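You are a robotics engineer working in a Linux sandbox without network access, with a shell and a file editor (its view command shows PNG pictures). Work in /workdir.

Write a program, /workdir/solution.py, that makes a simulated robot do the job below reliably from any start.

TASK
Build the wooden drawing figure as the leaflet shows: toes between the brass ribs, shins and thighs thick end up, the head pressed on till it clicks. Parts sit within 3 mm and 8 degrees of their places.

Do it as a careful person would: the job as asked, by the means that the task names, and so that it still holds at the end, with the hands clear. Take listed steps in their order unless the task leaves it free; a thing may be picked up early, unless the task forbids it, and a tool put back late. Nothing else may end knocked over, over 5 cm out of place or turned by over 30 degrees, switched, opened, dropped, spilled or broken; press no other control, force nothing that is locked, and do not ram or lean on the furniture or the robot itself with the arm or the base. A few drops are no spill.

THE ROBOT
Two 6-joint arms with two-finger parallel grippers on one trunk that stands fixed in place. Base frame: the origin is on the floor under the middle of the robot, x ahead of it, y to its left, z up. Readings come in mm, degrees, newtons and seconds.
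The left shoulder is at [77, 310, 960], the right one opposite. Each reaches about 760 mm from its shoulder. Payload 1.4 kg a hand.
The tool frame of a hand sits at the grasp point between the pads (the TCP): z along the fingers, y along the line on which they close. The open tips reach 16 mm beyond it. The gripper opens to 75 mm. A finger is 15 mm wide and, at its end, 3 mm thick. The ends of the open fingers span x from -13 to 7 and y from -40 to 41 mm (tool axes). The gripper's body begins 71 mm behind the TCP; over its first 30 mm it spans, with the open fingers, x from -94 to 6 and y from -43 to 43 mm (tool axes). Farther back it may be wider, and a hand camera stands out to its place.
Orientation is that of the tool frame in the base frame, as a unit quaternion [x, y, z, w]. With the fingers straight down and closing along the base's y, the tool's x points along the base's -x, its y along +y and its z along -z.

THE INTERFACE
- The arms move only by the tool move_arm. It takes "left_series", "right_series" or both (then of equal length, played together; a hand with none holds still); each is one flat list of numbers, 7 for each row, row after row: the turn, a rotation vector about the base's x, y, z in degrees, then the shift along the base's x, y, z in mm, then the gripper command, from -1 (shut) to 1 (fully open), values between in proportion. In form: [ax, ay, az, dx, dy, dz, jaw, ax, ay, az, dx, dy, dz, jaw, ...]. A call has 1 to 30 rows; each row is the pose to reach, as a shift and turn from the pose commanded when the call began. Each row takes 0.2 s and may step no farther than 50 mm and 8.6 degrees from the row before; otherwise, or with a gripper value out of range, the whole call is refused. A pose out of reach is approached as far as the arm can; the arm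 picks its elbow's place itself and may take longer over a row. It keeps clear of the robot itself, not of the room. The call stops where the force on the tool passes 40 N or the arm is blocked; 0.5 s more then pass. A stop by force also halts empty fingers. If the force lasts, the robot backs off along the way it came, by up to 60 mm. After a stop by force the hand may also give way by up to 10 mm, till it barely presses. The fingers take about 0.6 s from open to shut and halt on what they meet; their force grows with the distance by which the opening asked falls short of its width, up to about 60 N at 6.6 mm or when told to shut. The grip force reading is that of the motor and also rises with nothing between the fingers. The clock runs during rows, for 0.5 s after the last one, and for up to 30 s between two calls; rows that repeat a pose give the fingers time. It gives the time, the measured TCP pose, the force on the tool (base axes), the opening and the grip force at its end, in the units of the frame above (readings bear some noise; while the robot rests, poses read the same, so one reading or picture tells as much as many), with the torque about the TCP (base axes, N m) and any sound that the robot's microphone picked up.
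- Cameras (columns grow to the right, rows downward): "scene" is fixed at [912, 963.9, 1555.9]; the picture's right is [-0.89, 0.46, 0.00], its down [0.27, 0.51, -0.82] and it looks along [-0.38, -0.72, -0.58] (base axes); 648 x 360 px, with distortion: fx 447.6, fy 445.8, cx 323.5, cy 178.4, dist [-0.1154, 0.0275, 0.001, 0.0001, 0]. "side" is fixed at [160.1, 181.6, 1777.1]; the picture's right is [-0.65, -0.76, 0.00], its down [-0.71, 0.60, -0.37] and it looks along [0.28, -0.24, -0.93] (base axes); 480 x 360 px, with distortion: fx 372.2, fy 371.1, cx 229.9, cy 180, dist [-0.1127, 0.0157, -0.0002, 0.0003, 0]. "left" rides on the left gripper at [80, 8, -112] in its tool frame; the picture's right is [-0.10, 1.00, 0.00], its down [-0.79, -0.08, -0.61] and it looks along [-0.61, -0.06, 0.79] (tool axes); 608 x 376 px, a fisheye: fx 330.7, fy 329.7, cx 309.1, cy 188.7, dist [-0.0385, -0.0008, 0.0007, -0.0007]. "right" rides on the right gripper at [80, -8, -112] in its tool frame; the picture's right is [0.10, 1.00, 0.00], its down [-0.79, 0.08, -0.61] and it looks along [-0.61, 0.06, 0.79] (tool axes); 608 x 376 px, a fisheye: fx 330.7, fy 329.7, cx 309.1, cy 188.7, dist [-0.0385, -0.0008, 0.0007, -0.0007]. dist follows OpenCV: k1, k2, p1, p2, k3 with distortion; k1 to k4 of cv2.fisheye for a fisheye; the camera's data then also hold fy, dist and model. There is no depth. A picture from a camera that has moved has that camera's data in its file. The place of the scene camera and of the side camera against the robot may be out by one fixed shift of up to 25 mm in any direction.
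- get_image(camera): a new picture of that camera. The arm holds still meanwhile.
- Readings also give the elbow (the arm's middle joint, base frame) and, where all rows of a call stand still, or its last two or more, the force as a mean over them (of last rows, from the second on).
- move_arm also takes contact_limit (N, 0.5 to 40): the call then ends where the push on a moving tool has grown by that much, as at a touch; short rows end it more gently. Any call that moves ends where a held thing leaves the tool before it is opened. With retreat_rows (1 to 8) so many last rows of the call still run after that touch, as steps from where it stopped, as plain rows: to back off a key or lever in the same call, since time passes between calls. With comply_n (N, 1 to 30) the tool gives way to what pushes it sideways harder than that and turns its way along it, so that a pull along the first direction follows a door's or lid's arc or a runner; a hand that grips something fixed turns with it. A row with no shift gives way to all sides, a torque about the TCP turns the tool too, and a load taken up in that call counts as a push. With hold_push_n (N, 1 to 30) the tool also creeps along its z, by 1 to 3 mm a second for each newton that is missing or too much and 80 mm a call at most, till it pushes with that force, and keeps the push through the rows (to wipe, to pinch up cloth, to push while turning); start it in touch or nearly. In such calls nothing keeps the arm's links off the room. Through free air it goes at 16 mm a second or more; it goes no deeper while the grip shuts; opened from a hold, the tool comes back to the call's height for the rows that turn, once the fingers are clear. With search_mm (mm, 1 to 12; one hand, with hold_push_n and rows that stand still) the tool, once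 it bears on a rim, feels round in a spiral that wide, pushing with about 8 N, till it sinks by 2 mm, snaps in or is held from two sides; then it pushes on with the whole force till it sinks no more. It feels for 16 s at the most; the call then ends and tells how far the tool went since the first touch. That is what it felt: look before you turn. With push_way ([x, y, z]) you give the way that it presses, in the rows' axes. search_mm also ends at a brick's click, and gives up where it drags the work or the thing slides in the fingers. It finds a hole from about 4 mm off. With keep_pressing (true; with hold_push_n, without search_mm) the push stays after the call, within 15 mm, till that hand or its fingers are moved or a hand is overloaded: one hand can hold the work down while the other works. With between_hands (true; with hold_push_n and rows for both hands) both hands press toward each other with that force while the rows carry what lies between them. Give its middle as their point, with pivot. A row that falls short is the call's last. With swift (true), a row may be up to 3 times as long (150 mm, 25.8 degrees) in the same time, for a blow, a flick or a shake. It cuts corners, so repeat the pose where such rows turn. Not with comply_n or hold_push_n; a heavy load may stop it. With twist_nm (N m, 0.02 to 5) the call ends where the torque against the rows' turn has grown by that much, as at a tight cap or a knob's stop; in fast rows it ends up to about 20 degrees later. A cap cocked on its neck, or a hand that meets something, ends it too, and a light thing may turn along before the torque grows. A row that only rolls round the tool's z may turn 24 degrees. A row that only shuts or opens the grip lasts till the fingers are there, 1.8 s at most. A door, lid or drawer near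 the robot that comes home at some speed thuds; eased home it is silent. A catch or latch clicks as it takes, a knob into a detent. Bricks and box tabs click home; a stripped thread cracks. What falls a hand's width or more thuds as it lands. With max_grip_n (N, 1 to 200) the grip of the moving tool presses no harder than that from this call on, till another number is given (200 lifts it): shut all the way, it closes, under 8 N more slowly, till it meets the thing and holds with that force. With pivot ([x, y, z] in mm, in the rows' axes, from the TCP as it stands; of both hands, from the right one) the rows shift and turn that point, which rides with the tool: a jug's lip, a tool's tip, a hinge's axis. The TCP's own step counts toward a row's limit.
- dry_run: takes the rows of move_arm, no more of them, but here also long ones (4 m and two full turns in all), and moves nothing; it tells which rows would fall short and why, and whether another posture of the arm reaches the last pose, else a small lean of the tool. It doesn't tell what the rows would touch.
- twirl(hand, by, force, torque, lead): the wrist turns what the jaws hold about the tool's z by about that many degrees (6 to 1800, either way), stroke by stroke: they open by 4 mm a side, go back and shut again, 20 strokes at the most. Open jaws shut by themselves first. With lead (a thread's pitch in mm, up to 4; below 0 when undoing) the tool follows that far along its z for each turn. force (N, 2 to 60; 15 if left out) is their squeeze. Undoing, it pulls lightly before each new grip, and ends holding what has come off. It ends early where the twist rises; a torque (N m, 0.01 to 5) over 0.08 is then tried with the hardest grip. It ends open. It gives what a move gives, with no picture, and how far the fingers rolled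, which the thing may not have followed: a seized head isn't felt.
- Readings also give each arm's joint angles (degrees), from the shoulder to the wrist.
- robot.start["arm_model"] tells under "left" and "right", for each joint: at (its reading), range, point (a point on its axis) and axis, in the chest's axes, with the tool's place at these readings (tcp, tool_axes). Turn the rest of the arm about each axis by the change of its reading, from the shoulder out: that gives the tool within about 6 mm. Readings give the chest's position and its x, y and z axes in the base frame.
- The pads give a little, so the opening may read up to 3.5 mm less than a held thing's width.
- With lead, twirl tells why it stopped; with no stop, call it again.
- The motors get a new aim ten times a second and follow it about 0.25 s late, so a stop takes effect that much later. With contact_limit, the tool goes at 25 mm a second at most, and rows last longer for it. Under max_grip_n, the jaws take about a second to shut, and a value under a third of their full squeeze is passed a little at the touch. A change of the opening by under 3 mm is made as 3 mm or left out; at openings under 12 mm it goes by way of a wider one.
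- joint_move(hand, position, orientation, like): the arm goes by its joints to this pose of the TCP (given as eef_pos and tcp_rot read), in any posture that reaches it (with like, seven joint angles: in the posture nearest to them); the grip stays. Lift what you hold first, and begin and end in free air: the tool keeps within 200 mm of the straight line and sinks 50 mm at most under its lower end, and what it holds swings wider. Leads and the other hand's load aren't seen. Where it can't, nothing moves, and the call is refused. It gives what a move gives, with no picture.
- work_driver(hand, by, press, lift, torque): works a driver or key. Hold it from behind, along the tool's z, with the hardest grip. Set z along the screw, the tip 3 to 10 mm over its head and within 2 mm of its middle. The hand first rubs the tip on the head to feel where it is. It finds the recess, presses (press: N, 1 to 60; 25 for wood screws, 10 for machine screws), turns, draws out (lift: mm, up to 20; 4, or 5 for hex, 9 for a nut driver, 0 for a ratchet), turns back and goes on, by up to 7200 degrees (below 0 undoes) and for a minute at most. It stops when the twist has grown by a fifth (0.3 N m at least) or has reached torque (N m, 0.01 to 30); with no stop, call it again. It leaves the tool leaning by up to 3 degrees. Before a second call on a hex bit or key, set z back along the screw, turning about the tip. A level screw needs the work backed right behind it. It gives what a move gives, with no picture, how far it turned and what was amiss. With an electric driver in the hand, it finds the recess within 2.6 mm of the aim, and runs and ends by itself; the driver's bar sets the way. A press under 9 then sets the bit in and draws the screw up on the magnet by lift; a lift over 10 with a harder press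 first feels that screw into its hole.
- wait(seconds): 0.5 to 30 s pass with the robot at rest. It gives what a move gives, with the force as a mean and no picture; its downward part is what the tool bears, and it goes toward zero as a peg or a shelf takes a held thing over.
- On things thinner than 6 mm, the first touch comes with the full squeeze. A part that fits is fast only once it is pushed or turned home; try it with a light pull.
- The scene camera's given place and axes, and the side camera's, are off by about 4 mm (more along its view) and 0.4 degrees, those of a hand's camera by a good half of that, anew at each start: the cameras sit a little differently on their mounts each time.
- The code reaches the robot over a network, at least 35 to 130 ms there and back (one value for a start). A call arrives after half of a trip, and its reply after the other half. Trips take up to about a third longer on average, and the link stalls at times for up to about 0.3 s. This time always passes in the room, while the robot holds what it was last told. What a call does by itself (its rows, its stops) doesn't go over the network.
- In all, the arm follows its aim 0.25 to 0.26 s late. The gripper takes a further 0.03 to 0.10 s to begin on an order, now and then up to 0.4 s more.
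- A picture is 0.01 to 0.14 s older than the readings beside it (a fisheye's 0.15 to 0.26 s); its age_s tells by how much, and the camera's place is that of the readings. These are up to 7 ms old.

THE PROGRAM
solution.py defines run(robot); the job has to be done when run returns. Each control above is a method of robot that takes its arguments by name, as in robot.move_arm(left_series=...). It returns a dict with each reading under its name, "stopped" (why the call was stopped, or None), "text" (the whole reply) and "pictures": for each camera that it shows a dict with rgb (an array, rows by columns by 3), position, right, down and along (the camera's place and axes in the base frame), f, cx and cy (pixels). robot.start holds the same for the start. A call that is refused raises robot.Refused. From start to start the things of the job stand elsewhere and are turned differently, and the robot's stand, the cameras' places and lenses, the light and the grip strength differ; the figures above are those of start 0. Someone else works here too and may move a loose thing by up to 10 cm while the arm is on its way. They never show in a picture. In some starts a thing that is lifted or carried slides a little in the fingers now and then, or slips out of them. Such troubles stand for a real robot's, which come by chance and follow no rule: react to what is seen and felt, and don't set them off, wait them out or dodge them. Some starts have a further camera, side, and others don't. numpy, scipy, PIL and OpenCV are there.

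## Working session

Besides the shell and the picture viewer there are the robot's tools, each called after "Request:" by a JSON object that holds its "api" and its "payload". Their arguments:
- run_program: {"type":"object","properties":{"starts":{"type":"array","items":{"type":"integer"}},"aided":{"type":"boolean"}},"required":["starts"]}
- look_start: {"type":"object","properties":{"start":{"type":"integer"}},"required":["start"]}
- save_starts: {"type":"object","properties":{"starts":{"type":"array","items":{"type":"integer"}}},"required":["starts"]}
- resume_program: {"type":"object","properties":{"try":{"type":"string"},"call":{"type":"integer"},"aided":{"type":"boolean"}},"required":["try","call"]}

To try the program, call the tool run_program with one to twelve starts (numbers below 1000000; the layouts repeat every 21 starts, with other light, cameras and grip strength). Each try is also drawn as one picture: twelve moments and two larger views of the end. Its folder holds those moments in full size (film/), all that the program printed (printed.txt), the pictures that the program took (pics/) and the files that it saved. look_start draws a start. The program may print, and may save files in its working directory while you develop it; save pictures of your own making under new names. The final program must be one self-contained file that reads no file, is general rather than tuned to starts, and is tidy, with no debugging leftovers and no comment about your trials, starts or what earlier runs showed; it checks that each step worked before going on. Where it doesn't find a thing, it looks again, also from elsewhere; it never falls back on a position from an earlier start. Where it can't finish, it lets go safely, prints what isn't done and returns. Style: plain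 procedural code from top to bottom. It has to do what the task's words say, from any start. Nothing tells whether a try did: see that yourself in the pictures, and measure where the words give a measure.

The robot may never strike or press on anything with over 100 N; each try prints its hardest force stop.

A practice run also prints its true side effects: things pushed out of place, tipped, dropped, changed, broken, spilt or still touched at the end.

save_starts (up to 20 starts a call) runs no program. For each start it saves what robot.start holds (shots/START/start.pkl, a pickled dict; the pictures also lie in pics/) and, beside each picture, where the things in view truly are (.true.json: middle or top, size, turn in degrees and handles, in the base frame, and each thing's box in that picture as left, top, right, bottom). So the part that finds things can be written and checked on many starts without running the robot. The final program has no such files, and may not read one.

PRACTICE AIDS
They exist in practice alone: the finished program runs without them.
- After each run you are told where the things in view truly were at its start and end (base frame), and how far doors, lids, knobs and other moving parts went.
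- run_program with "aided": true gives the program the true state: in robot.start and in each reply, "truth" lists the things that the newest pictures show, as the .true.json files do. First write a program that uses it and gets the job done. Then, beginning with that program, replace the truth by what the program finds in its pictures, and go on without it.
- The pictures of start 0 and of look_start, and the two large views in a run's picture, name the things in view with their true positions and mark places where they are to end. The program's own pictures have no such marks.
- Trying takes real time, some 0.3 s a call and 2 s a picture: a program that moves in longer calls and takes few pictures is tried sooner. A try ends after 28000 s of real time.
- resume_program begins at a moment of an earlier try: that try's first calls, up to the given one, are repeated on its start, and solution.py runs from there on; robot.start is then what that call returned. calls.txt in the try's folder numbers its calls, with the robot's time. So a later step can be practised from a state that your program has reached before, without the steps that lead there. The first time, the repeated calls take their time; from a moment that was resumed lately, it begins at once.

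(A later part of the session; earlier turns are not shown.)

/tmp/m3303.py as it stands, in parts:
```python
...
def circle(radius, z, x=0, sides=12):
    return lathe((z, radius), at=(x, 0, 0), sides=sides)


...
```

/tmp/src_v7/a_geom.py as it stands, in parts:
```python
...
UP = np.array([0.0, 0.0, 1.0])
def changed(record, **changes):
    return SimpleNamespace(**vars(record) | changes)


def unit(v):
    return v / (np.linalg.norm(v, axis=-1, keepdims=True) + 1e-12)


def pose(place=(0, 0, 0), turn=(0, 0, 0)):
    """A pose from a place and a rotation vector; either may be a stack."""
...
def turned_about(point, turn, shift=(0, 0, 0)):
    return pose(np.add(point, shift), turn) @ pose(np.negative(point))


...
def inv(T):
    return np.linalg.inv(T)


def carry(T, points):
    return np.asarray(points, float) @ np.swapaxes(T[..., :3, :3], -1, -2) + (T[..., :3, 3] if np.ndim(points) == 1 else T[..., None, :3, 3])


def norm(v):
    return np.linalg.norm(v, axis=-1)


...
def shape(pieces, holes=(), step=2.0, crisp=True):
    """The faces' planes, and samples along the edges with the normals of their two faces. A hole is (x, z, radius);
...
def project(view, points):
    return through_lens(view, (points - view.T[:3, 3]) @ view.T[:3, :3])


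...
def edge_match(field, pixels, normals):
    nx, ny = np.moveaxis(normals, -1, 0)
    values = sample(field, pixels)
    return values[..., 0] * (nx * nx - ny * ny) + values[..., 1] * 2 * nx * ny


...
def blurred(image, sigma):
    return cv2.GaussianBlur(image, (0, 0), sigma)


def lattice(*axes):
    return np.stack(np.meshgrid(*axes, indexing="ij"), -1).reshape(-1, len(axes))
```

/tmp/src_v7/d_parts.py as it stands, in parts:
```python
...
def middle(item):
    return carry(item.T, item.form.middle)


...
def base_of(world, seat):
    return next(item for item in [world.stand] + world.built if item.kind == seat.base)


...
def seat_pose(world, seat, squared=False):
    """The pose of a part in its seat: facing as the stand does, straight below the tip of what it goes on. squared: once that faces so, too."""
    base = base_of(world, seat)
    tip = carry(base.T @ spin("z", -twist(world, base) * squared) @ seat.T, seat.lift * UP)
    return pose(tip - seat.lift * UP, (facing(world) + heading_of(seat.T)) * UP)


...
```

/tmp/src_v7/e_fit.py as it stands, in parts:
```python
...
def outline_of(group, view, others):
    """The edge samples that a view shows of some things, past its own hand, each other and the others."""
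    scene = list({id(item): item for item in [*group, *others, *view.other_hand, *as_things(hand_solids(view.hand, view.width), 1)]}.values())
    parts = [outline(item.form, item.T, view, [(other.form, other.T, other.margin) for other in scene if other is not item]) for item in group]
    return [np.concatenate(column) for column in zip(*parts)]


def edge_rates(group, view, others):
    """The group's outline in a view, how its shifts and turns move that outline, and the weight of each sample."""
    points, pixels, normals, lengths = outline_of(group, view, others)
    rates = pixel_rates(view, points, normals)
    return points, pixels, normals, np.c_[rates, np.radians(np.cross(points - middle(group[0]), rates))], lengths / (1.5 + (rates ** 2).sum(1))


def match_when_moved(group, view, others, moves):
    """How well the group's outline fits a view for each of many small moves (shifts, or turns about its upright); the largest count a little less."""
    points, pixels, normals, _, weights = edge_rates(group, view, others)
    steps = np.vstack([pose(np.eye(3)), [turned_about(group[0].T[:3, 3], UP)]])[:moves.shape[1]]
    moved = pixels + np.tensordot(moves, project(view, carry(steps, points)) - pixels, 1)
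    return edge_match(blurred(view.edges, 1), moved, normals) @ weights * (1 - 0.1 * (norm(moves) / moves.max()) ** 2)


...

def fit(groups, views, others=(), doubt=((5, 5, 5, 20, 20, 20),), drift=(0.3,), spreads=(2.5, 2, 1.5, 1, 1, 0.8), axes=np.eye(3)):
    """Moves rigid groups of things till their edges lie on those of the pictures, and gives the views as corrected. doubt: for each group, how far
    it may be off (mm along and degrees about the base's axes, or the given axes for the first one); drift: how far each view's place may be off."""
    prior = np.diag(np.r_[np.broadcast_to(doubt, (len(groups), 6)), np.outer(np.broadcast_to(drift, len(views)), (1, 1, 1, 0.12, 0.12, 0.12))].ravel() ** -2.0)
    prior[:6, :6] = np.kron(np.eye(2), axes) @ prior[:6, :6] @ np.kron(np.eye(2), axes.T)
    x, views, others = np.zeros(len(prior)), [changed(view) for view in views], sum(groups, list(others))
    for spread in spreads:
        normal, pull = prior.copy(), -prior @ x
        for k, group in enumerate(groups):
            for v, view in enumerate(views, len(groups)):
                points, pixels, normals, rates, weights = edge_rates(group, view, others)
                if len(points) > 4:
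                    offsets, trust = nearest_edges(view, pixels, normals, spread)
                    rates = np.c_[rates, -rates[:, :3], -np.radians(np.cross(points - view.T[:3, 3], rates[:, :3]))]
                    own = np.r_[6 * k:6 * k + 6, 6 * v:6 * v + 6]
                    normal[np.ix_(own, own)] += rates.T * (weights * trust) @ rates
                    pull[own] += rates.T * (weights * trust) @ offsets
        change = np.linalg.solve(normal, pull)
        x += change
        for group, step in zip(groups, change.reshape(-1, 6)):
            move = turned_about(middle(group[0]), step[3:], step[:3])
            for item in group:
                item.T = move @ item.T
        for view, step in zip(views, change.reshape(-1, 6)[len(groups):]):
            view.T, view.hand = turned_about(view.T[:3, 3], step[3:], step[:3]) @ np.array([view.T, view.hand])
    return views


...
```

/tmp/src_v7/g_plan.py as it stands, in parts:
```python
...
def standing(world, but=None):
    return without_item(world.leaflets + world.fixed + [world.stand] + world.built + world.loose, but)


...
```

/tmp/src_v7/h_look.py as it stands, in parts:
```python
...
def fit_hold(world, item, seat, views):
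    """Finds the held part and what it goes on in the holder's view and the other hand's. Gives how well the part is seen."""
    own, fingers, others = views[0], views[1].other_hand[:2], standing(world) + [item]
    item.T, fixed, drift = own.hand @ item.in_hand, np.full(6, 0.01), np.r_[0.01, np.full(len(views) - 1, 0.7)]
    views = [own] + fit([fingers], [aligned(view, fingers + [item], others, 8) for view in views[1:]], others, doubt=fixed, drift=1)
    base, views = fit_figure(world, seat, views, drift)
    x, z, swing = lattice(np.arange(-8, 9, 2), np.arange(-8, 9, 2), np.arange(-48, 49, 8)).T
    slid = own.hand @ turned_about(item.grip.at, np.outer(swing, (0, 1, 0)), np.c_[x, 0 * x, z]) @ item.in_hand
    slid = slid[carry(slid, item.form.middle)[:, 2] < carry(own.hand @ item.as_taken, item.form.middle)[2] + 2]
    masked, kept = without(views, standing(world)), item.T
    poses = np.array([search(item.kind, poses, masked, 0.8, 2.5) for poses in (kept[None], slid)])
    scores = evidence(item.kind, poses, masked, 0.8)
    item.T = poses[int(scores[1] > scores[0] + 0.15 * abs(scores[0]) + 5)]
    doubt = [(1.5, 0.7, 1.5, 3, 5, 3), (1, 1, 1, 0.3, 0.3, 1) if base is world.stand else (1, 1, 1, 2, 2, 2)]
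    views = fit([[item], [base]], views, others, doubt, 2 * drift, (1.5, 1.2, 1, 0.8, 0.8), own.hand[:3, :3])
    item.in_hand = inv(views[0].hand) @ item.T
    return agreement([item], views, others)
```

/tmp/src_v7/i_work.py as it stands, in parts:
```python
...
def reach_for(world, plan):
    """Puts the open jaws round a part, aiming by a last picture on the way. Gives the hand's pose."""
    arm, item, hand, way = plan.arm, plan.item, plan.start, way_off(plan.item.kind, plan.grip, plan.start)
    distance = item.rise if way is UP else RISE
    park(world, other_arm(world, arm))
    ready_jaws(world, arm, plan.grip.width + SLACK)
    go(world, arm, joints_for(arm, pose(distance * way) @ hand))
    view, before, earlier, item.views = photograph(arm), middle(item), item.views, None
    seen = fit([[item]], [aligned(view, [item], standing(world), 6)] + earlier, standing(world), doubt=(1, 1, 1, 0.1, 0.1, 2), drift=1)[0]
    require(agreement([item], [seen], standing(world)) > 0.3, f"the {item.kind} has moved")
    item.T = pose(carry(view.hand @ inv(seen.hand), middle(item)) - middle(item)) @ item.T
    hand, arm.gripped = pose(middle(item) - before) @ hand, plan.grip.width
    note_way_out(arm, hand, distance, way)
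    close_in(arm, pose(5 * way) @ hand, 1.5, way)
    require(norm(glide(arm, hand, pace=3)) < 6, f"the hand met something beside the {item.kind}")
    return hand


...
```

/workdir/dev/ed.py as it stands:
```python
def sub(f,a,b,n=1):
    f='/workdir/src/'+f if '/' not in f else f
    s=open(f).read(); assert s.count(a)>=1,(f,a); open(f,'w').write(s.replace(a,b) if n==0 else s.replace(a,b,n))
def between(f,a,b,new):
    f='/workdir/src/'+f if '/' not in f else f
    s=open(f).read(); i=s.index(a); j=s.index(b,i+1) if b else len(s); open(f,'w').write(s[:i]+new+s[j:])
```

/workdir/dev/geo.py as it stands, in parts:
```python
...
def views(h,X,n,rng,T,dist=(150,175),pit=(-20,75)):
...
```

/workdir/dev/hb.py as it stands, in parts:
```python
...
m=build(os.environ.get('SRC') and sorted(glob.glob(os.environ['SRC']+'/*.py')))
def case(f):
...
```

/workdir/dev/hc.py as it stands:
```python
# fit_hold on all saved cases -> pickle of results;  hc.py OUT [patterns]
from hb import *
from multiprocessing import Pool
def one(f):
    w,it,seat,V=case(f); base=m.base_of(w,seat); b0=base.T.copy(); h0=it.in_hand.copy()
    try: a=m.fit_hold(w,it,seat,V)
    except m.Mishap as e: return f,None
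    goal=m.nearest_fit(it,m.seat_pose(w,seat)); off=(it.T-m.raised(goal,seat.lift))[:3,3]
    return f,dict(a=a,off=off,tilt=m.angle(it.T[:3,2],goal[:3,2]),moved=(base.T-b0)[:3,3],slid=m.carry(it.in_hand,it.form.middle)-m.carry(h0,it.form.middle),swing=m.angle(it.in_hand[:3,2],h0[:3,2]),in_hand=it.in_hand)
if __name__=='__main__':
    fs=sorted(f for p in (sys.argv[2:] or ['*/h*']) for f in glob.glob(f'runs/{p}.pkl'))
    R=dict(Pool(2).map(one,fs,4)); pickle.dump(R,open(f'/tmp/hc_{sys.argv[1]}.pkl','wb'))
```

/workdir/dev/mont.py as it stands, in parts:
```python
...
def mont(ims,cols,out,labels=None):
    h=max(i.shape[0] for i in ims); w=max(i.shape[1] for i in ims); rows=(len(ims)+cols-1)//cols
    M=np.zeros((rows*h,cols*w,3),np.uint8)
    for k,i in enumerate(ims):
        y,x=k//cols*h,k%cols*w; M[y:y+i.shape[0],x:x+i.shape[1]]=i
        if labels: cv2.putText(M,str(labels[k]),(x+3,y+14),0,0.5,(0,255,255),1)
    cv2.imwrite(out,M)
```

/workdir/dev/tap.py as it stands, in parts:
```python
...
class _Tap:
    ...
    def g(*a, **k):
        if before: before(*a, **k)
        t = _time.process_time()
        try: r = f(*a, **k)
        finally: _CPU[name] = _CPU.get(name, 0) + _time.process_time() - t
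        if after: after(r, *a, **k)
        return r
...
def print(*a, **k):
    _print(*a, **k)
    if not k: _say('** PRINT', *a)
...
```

```bash
cd /workdir; cat > dev/hd.py <<'E'
import sys,pickle,numpy as np
np.set_printoptions(precision=1,suppress=True,linewidth=200)
def load(n): return pickle.load(open(f'/tmp/hc_{n}.pkl','rb'))
def line(r): return 'LOST' if r is None else 'a %.2f tilt %4.1f swing %4.1f'%(r['a'],r['tilt'],r['swing'])+f" off {r['off']} moved {r['moved']} slid {r['slid']}"
Rs=[load(n) for n in sys.argv[1:] if n[0]!='-']; fs=[f for f in Rs[0] if all(f in R for R in Rs)]
for R in Rs:
    ok=[R[f] for f in fs if R[f]]; on=[np.hypot(*r['off'][:2]) for r in ok if r['off'][2]<-4]
    print('n',len(ok),'lost',len(fs)-len(ok),'a %.3f'%np.mean([r['a'] for r in ok]),'a<.4:',sum(r['a']<.4 for r in ok),'on',len(on),'rms %.2f med %.2f'%(np.sqrt(np.mean(np.square(on))),np.median(on)),'>2:',sum(o>2 for o in on),'>3:',sum(o>3 for o in on),'swing>10:',sum(r['swing']>10 for r in ok),'moved>4:',sum(np.linalg.norm(r['moved'])>4 for r in ok),'slid>2.5:',sum(np.linalg.norm(r['slid'])>2.5 for r in ok))
def odd(r): return r is None or r['a']<.4 or r['swing']>10 or np.linalg.norm(r['moved'])>4.5 or np.linalg.norm(r['slid'])>2.5 or r['off'][2]<-4 and np.hypot(*r['off'][:2])>2.5
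if '-l' in sys.argv:
    for f in fs:
        if any(odd(R[f]) for R in Rs):
            for k,R in enumerate(Rs): print('%-26s'%(f[5:-4] if k==0 else ''),line(R[f]))
if '-d' in sys.argv:
    for f in fs:
        a,b=Rs[0][f],Rs[1][f]
        if (a is None)!=(b is None) or a and (np.linalg.norm(a['off']-b['off'])>1.5 or abs(a['tilt']-b['tilt'])>6):
            for k,R in enumerate(Rs): print('%-26s'%(f[5:-4] if k==0 else ''),line(R[f]))
E
python3 dev/hd.py base -l
```

```text
n 572 lost 3 a 0.547 a<.4: 18 on 255 rms 1.59 med 0.91 >2: 30 >3: 7 swing>10: 16 moved>4: 28 slid>2.5: 29
029_start0/h0132_foot      a 0.49 tilt  2.6 swing  2.9 off [ -0.9  -2.6 -15.1] moved [-1.9  1.1  2.6] slid [ 1.2 -0.2 -0.3]
029_start2/h0710_ball      a 0.42 tilt  2.1 swing  2.3 off [ 5.4  1.5 -9.8] moved [-4.4 -1.1  2.3] slid [-0.4 -0.2  1. ]
029_start5/h0956_arm       LOST
029_start5/h1117_arm       LOST
029_start5/h1287_arm       LOST
029_start7/h0192_foot      a 0.53 tilt  4.6 swing  4.6 off [ -0.8  -2.1 -11.8] moved [ 3.4  2.3 -0.4] slid [-1.5 -0.1  2.4]
029_start7/h0329_shin      a 0.57 tilt  5.7 swing  5.3 off [-3.1 -6.7 12.5] moved [-0.6  4.2 -2.2] slid [-0.9  0.6 -0.7]
029_start7/h0345_shin      a 0.55 tilt  8.2 swing  8.2 off [ 1.6  0.8 -8.8] moved [0.1 0.8 0.2] slid [ 1.1 -0.3 -2.4]
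029_start7/h0385_shin      a 0.70 tilt  1.8 swing  2.5 off [-0.3 -0.9 12.5] moved [-1.1  0.5 -0.5] slid [-0.2 -0.3 -3. ]
029_start7/h0524_ball      a 0.53 tilt  1.7 swing  2.3 off [-2.   0.9 17.5] moved [-0.4 -1.  -1.4] slid [ 1.3  0.  -3.4]
029_start7/h0904_waist     a 0.38 tilt  0.8 swing  0.7 off [-1.1 -1.  -6.4] moved [ 2.4  0.6 -0.1] slid [-0.6 -1.   1. ]
034_start17/h0376_ball     a 0.45 tilt 12.6 swing 12.9 off [-3.6  0.7 16.8] moved [ 2.1 -1.2 -2.1] slid [ 0.7 -1.4  0.1]
034_start17/h0683_ball     a 0.43 tilt  5.8 swing  6.0 off [-2.  -0.1 17.3] moved [-0.5 -0.6 -2.7] slid [ 0.7  0.4 -2.7]
034_start17/h0696_ball     a 0.43 tilt 24.3 swing 24.7 off [-5.8 -1.1 13.8] moved [ 1.7 -0.3  0.3] slid [-1.2 -0.7 -2.8]
034_start17/h0706_ball     a 0.27 tilt  3.6 swing  3.6 off [-0.4 -5.9 14.7] moved [-2.2  4.2 -1.5] slid [-0.2 -0.3  0.9]
034_start17/h0719_ball     a 0.29 tilt  9.5 swing  9.4 off [ 3.1  4.2 12.4] moved [ 1.4 -3.7  2.4] slid [ 0.8 -0.1 -1.5]
034_start17/h0821_ball     a 0.55 tilt  8.6 swing  8.7 off [-3.7 -1.3 15.7] moved [-0.6 -1.1 -0.6] slid [-0.  -0.  -3.7]
034_start17/h0905_pelvis   a 0.52 tilt  2.7 swing  3.2 off [ 1.9 -0.6  3.9] moved [0.5 0.8 0.6] slid [6.  0.1 6.3]
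034_start17/h0961_waist    a 0.62 tilt  2.4 swing  1.4 off [-4.9 -2.  14.6] moved [ 0.7 -0.2 -0.9] slid [-2.3  0.  -1.4]
034_start4/h0655_ball      a 0.47 tilt  1.1 swing  1.1 off [ -1.9  -1.6 -10.6] moved [-0.4  1.8  2.7] slid [ 0.7  0.5 -1.1]
034_start4/h0693_ball      a 0.47 tilt 41.9 swing 42.0 off [-0.1 -2.3 11.1] moved [4.3 1.9 1. ] slid [ 0.2 -0.4  1.2]
034_start4/h1067_head      a 0.49 tilt 14.5 swing 13.8 off [-4.2 -1.1 10.2] moved [ 0.2 -0.1 -0.6] slid [0.1 0.2 1.5]
034_start4/h1098_head      a 0.56 tilt  8.0 swing  8.0 off [0.8 0.  3.2] moved [-0.9 -0.5  1.3] slid [ 0.5 -0.4 -2.7]
034_start6/h0516_thigh     a 0.69 tilt  0.5 swing  0.3 off [-2.1  1.8 14.3] moved [ 0.8 -0.1  0.2] slid [-2.6 -0.4  1.4]
036_start12/h0714_thigh    a 0.60 tilt  4.4 swing  4.1 off [ -0.4   2.5 -15.9] moved [-1.1 -0.9  2.3] slid [0.  0.2 0.3]
036_start12/h0812_ball     a 0.42 tilt 47.4 swing 47.0 off [-0.2 -2.3 19.1] moved [3.1 1.1 0.9] slid [-0.  -0.4 -1.1]
036_start12/h0823_ball     a 0.52 tilt 20.3 swing 20.3 off [-0.7 -0.3 14.1] moved [-3.5  1.5 -1.3] slid [ 2.5  0.4 -0.3]
036_start12/h0833_ball     a 0.35 tilt  3.4 swing  2.8 off [-1.5  0.8 12.9] moved [ 2.6 -0.1  0.9] slid [-0.1  2.1  0.4]
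036_start12/h0847_ball     a 0.34 tilt  1.3 swing  1.2 off [-3.2  0.8 -5.4] moved [ 1.  -0.8 -2.4] slid [-0.4 -0.3  0.2]
036_start12/h1042_chest    a 0.53 tilt  0.8 swing  0.7 off [ -0.4  -5.4 -10.4] moved [1.5 1.6 0.8] slid [ 0.8 -0.1 -1. ]
036_start12/h1521_head     a 0.60 tilt  2.5 swing  2.6 off [ 0.9 -0.  12.3] moved [-0.8 -0.1 -1.2] slid [-1.2  0.1  2.5]
036_start13/h0426_shin     a 0.67 tilt  4.7 swing  4.5 off [ 3.1  2.6 14.7] moved [-4.5  1.3 -0.1] slid [-0.9  0.2 -0.7]
036_start13/h0662_thigh    a 0.60 tilt  1.3 swing  0.9 off [ 0.8  0.3 16.4] moved [-2.1  0.3 -2.2] slid [-1.9 -0.6 -1.8]
036_start13/h1145_arm      a 0.49 tilt  1.8 swing  1.9 off [-7.5 -0.5 11.9] moved [-0.3 -1.6  1.1] slid [-2.7 -1.9  1. ]
036_start13/h1169_arm      a 0.40 tilt  2.7 swing  1.9 off [-5.3  1.   5.6] moved [3.5 1.3 1.7] slid [ 1.3 -1.2 -0.8]
036_start13/h1212_arm      a 0.47 tilt  2.1 swing  1.3 off [-2.  -1.4 10.8] moved [-4.   1.8 -3.1] slid [-1.4 -1.1 -1.1]
036_start13/h1265_arm      a 0.48 tilt  1.4 swing  1.5 off [-0.5  3.2 15.7] moved [ 1.2 -4.3  0.5] slid [-1.7 -0.1 -0.3]
036_start15/h0647_thigh    a 0.68 tilt  0.4 swing  0.7 off [-3.4 -2.  15.9] moved [ 1.2  1.2 -1. ] slid [-2.1  0.2 -1.9]
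036_start15/h1117_arm      a 0.52 tilt  2.3 swing  1.3 off [-0.4  0.2 -3. ] moved [-0.7 -0.3 -1.2] slid [ 0.7 -0.   2.5]
036_start15/h1167_arm      a 0.54 tilt  1.6 swing  1.4 off [1.6 0.9 9.8] moved [0.2 1.3 0.2] slid [-2.2 -0.1  3.1]
036_start15/h1381_arm      a 0.46 tilt  1.4 swing  0.9 off [-1.3 -0.8 11.3] moved [1.  1.5 6.7] slid [-0.3 -0.2  0.8]
036_start2/h0333_shin      a 0.68 tilt  1.8 swing  1.7 off [ 0.2 -1.8 13.3] moved [-2.   4.1 -0.8] slid [0.6 0.5 1. ]
036_start2/h0472_ball      a 0.54 tilt 10.0 swing 10.0 off [  0.7   1.3 -13.1] moved [-0.4  1.   3.5] slid [0.4 0.2 1. ]
036_start2/h0688_ball      a 0.45 tilt  2.0 swing  2.5 off [-1.6 -1.3 10. ] moved [-1.7  4.4  0.4] slid [ 0.7 -0.1 -1.1]
036_start2/h0878_waist     a 0.54 tilt 22.7 swing 23.0 off [ 1.5  4.3 12.6] moved [-0.   0.9  1.7] slid [ 1.5 -0.   2.6]
036_start8/h0712_ball      a 0.35 tilt  6.6 swing  6.6 off [  0.9   0.3 -10.8] moved [-1.2 -0.1  0.7] slid [0.2 0.4 0.9]
037_start0/h0386_shin      a 0.61 tilt  1.8 swing  2.0 off [-1.9 -1.9 -7.3] moved [ 0.8  0.5 -1. ] slid [ 0.3 -0.4 -0.3]
037_start0/h0502_ball      a 0.51 tilt  3.2 swing  3.2 off [ -0.2   3.3 -11.6] moved [-0.7  0.1  1.4] slid [-0.1 -0.2 -0.5]
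037_start0/h0605_thigh     a 0.64 tilt  1.7 swing  2.0 off [-0.4 -5.9 18.9] moved [ 1.3  4.5 -1.8] slid [ 0.  -0.2  1. ]
037_start0/h1113_arm       a 0.47 tilt  0.5 swing  1.0 off [ 0.1  4.3 13.7] moved [-0.   0.9  0.4] slid [-2.   0.2  1.6]
037_start10/h0311_shin     a 0.54 tilt 11.6 swing 12.8 off [-3.8 -1.9 -5.8] moved [-1.2 -1.2 -0.4] slid [ 0.5  0.4 -1.5]
037_start10/h0341_shin     a 0.48 tilt  0.5 swing  0.6 off [ 2.7 -0.1 -9.3] moved [-1.1  0.5 -1.6] slid [ 1.2 -0.3 -1.6]
037_start10/h0465_ball     a 0.39 tilt  8.6 swing  8.4 off [ 2.8 -0.3 -9.7] moved [-0.5 -0.5  1.4] slid [-0.9 -1.4 -0.4]
037_start10/h0509_ball     a 0.43 tilt  1.8 swing  2.4 off [-0.2  1.5 17. ] moved [-1.7  3.4 -0.6] slid [-0.7  0.3 -4. ]
037_start10/h0526_ball     a 0.42 tilt  1.9 swing  2.2 off [ -0.4  -0.2 -10.3] moved [-0.2 -2.1  0.6] slid [-1.7 -0.1  2.7]
037_start10/h0758_ball     a 0.39 tilt  1.0 swing  0.9 off [-1.2 -0.2 -9.7] moved [-0.4  2.9  3.7] slid [ 0.9  0.2 -1.3]
037_start10/h0886_waist    a 0.27 tilt 27.8 swing 27.9 off [  6.2   8.6 -10.2] moved [1.3 1.1 1.2] slid [-2.1 -1.2  6.9]
037_start10/h0900_waist    a 0.34 tilt  5.4 swing  5.4 off [-3.4  0.  17.2] moved [ 4.7 -2.1 -3.1] slid [-0.5 -0.9 -0.2]
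037_start10/h0928_waist    a 0.49 tilt 32.4 swing 32.5 off [ -0.5 -14.4  17. ] moved [-5.4  3.7  0.3] slid [ 3.5  1.9 -7.8]
037_start10/h0953_waist    a 0.33 tilt 32.3 swing 32.4 off [  4.1   7.6 -11.2] moved [-0.2  0.3  1.2] slid [-0.8  0.2  2.9]
037_start10/h0965_waist    a 0.37 tilt  3.3 swing  3.1 off [-2.1 -2.7 16. ] moved [-0.3  1.  -2.4] slid [-0.2  0.6  0.9]
037_start10/h0979_waist    a 0.22 tilt  5.0 swing  5.1 off [ -0.2  -1.1 -12.7] moved [ 0.  -1.6  0.4] slid [ 3.2 -0.9 -1.1]
037_start10/h1354_arm      a 0.48 tilt  0.8 swing  1.1 off [ 2.5  0.3 17.7] moved [-0.2  0.5  0.3] slid [-3.5  0.4 -0.1]
037_start7/h0663_ball      a 0.29 tilt 19.8 swing 19.6 off [-8.4  1.5 16. ] moved [1.1 2.1 0.1] slid [ 5.7 -0.2 -6.3]
037_start7/h0678_ball      a 0.36 tilt  7.1 swing  7.5 off [ 0.2 -8.5 12.5] moved [-4.2  6.7 -1.7] slid [ 1.5  0.1 -0.3]
037_start7/h0701_ball      a 0.45 tilt 22.1 swing 22.1 off [ 4.9 -3.9 17.9] moved [ 3.2 -9.2  1.9] slid [-7.1 -0.   8.3]
037_start9/h0476_ball      a 0.42 tilt 14.2 swing 14.9 off [ 1.2  2.6 11.4] moved [-1.4 -2.   0.7] slid [-0.5 -0.3  1.7]
037_start9/h0487_ball      a 0.55 tilt 15.2 swing 15.3 off [ 1.5  0.7 18.6] moved [ 1.4  2.  -2.1] slid [-0.6  0.8 -0.8]
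037_start9/h0616_thigh     a 0.67 tilt  4.0 swing  3.8 off [-2.3  3.  15.6] moved [ 0.2  1.6 -4.9] slid [-1.6 -0.1 -1.1]
037_start9/h0735_ball      a 0.37 tilt  5.9 swing  6.4 off [-0.9 -3.5 16.9] moved [-0.2  0.3 -1.8] slid [-0.  -0.6  0.1]
037_start9/h1092_waist     a 0.52 tilt  4.6 swing  4.3 off [ -2.   -2.2 -10.3] moved [ 1.4  0.2 -0.4] slid [ 0.7 -0.6  0.3]
037_start9/h1244_arm       a 0.39 tilt  1.0 swing  0.4 off [-1.7  3.1 13.4] moved [ 0.5 -1.3  1.2] slid [-1.4 -0.4 -0.5]
037_start9/h1268_arm       a 0.43 tilt  1.7 swing  1.9 off [ 1.6 -2.3 -9.6] moved [-1.8  1.9 -0.7] slid [ 0.4 -0.3  0.6]
```

```bash
cd /workdir; cat dev/mont.py; cat > dev/he.py <<'E'
# overlays of fit_hold on given cases: he.py run/hNNNN ...
from hb import *
def crop(v,items,others,X,half,size=200):
    z=m.unit(X-v.T[:3,3]); x=m.unit(np.cross(z,m.UP)); y=np.cross(z,x); g=np.linspace(-half,half,size)
    im=cv2.remap(np.ascontiguousarray(v.rgb[...,::-1]),m.project(v,X+g[None,:,None]*x+g[:,None,None]*y).astype(np.float32),None,cv2.INTER_CUBIC)
    im=np.uint8(255*(im/255.)**0.7)
    for it,c in [(i,(255,0,255)) for i in items]+[(i,(255,255,0)) for i in v.other_hand[:2]]:
        D=m.outline_of([it],v,others)[0]-v.T[:3,3]; D=D/(D@z)[:,None]*m.norm(X-v.T[:3,3])
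        for a,b in zip(D@x,D@y):
            if abs(a)<half and abs(b)<half: cv2.circle(im,(int(round((a/half+1)/2*(size-1)*4)),int(round((b/half+1)/2*(size-1)*4))),2,c,-1,cv2.LINE_AA,2)
    return im
ag=m.agreement; last={}
def tapped(g,v,o): last['v']=v,o; return ag(g,v,o)
m.agreement=tapped; ims=[]; names=[]
for p in sys.argv[1:]:
    f=glob.glob(f'runs/{p}*.pkl')[0]; w,it,seat,V=case(f); a=m.fit_hold(w,it,seat,V); V,o=last['v']
    ims.append(np.hstack([crop(v,[it,m.base_of(w,seat)],o,m.middle(it)-6*m.UP,max(it.form.radius*1.1,14)+12) for v in V])); names.append(p+' %.2f'%a)
mont(ims,2,'/tmp/v.png',names)
E
python3 dev/he.py 029_start2/h0710 034_start17/h0376 034_start17/h0696 034_start17/h0706 034_start4/h0693 036_start12/h0812 036_start12/h0823 036_start2/h0878 037_start7/h0663 037_start7/h0678 037_start7/h0701 037_start9/h0476
```

```text
import cv2,numpy as np,sys
def mont(ims,cols,out,labels=None):
    h=max(i.shape[0] for i in ims); w=max(i.shape[1] for i in ims); rows=(len(ims)+cols-1)//cols
    M=np.zeros((rows*h,cols*w,3),np.uint8)
    for k,i in enumerate(ims):
        y,x=k//cols*h,k%cols*w; M[y:y+i.shape[0],x:x+i.shape[1]]=i
        if labels: cv2.putText(M,str(labels[k]),(x+3,y+14),0,0.5,(0,255,255),1)
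    cv2.imwrite(out,M)
```

View /tmp/v.png

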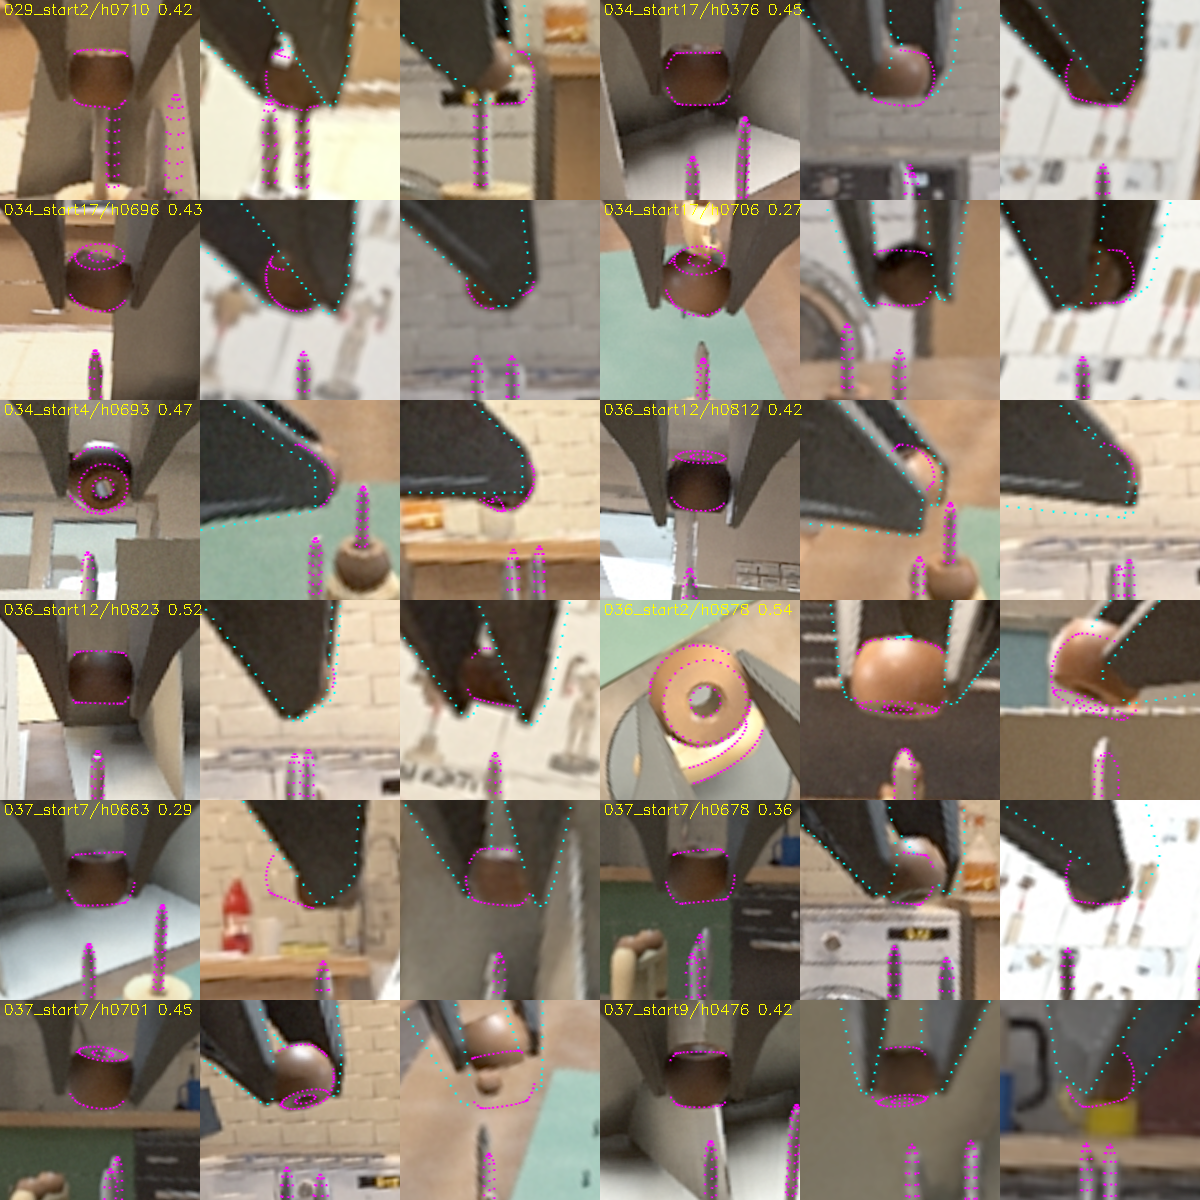

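```bash
cd /workdir; cat > dev/hf.py <<'E'
from hb import *
from multiprocessing import Pool
ag=m.agreement; last={}
def tapped(g,v,o): last['v']=v; return ag(g,v,o)
m.agreement=tapped
def one(f):
    w,it,seat,V=case(f); base=m.base_of(w,seat); tip=m.carry(m.seat_pose(w,seat),(0,0,seat.lift)); T0=[v.T.copy() for v in V]
    try: a=m.fit_hold(w,it,seat,V)
    except m.Mishap as e: return None
    X=m.middle(it); d=m.carry(m.seat_pose(w,seat),(0,0,seat.lift))-tip
    return f,a,d,[m.carry(v.T@m.inv(T),X)-X for v,T in zip(last['v'],T0)][1:],[m.unit(X-T[:3,3]) for T in T0],[m.norm(X-T[:3,3]) for T in T0]
fs=sorted(glob.glob('runs/03*/h*.pkl'))[::2]
R=[r for r in Pool(2).map(one,fs,4) if r and r[1]>0.45]; pickle.dump(R,open('/tmp/hf.pkl','wb'))
def across(v,u): return v-u*(v@u)
S=np.array([np.linalg.norm(across(c,u)) for r in R for c,u in zip(r[3],r[4][1:])]); print('shift',np.percentile(S,[50,75,90,97,100]))
S=np.array([np.linalg.norm(across(c-r[2],u)) for r in R for c,u in zip(r[3],r[4][1:])]); print('shift rel figure',np.percentile(S,[50,75,90,97,100]))
print('d',np.percentile([np.linalg.norm(r[2]) for r in R],[50,75,90,97,100]),np.std([r[2] for r in R],0),np.mean([r[2] for r in R],0))
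e=[(r[3][0]-r[3][1])@m.unit(np.cross(r[4][1],r[4][2])) for r in R]; print('epipolar',np.percentile(np.abs(e),[50,75,90,97,100]))
print('dist',np.percentile([x for r in R for x in r[5][1:]],[3,25,50,75,97]))
E
time python3 dev/hf.py
```

```text
shift [1.29 1.96 2.65 3.81 9.53]
shift rel figure [ 1.43  2.15  3.03  4.42 10.1 ]
d [1.68 2.35 3.19 4.76 9.31] [1.27 1.43 1.17] [-0.09  0.17  0.  ]
epipolar [ 0.64  1.17  1.68  3.1  10.15]
dist [208.5  216.74 266.88 272.88 353.22]
real	1m33.873s
user	2m57.486s
sys	0m3.292s
```

```bash
cd /workdir; cat dev/ed.py; python3 - <<'E'
import sys; sys.path.insert(0,'dev')
from ed import *
between('src/e_fit.py','def match_when_moved','def fit(groups','''def best_move(group, views, others, moves, likely):
    """The one of many small moves (shifts, or turns about its upright) with which the group fits the views best. Larger ones than is likely count less."""
    steps, scores = np.vstack([pose(np.eye(3)), [turned_about(group[0].T[:3, 3], UP)]])[:moves.shape[1]], 0
    for view in views:
        points, pixels, normals, _, weights = edge_rates(group, view, others)
        moved = pixels + np.tensordot(moves, project(view, carry(steps, points)) - pixels, 1)
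        scores += edge_match(blurred(view.edges, 1), moved, normals) @ weights
    return moves[(scores / (1 + 0.1 * (norm(moves) / likely) ** 2)).argmax()]


def aligned(views, group, others):
    """Copies of the views, shifted together so that the group fits them best."""
    back = pose(-best_move(group, views, others, lattice(*[np.arange(-7, 8)] * 3), float(os.environ.get("LK", 3))))
    return [changed(view, T=back @ view.T, hand=back @ view.hand) for view in views]


def move_to_fit(group, views, others, moves):
    move = np.r_[best_move(group, views, others, moves, moves.max() * float(os.environ.get("LF", 1))), 0]
    for item, T in zip(group, turned_about(group[0].T[:3, 3], move[3] * UP, move[:3]) @ [item.T for item in group]):
        item.T = T


import os
''')
sub('src/h_look.py','[aligned(view, fingers + [item], others, 8) for view in views[1:]]','aligned(views[1:], fingers + [item], others)')
sub('src/i_work.py','[aligned(view, [item], standing(world), 6)] + earlier','aligned([view], [item], standing(world)) + earlier')
E
grep -n "import os" -A2 src/e_fit.py; grep -n "aligned\|match_when" src/*.py; LK=3 python3 dev/hc.py a3;  LK=3 LF=0.5 python3 dev/hc.py a3f; python3 dev/hd.py base a3 a3f
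```

```text
def sub(f,a,b,n=1):
    f='/workdir/src/'+f if '/' not in f else f
    s=open(f).read(); assert s.count(a)>=1,(f,a); open(f,'w').write(s.replace(a,b) if n==0 else s.replace(a,b,n))
def between(f,a,b,new):
    f='/workdir/src/'+f if '/' not in f else f
    s=open(f).read(); i=s.index(a); j=s.index(b,i+1) if b else len(s); open(f,'w').write(s[:i]+new+s[j:])
45:import os
46-def fit(groups, views, others=(), doubt=((5, 5, 5, 20, 20, 20),), drift=(0.3,), spreads=(2.5, 2, 1.5, 1, 1, 0.8), axes=np.eye(3)):
47-    """Moves rigid groups of things till their edges lie on those of the pictures, and gives the views as corrected. doubt: for each group, how far
src/e_fit.py:33:def aligned(views, group, others):
src/h_look.py:170:    views = [own] + fit([fingers], aligned(views[1:], fingers + [item], others), others, doubt=fixed, drift=1)
src/i_work.py:31:    seen = fit([[item]], aligned([view], [item], standing(world)) + earlier, standing(world), doubt=(1, 1, 1, 0.1, 0.1, 2), drift=1)[0]
n 572 lost 3 a 0.547 a<.4: 18 on 255 rms 1.59 med 0.91 >2: 30 >3: 7 swing>10: 16 moved>4: 28 slid>2.5: 29
n 572 lost 3 a 0.546 a<.4: 20 on 255 rms 1.80 med 0.92 >2: 34 >3: 9 swing>10: 19 moved>4: 21 slid>2.5: 36
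n 572 lost 3 a 0.546 a<.4: 20 on 256 rms 1.69 med 0.88 >2: 34 >3: 10 swing>10: 17 moved>4: 17 slid>2.5: 37
```

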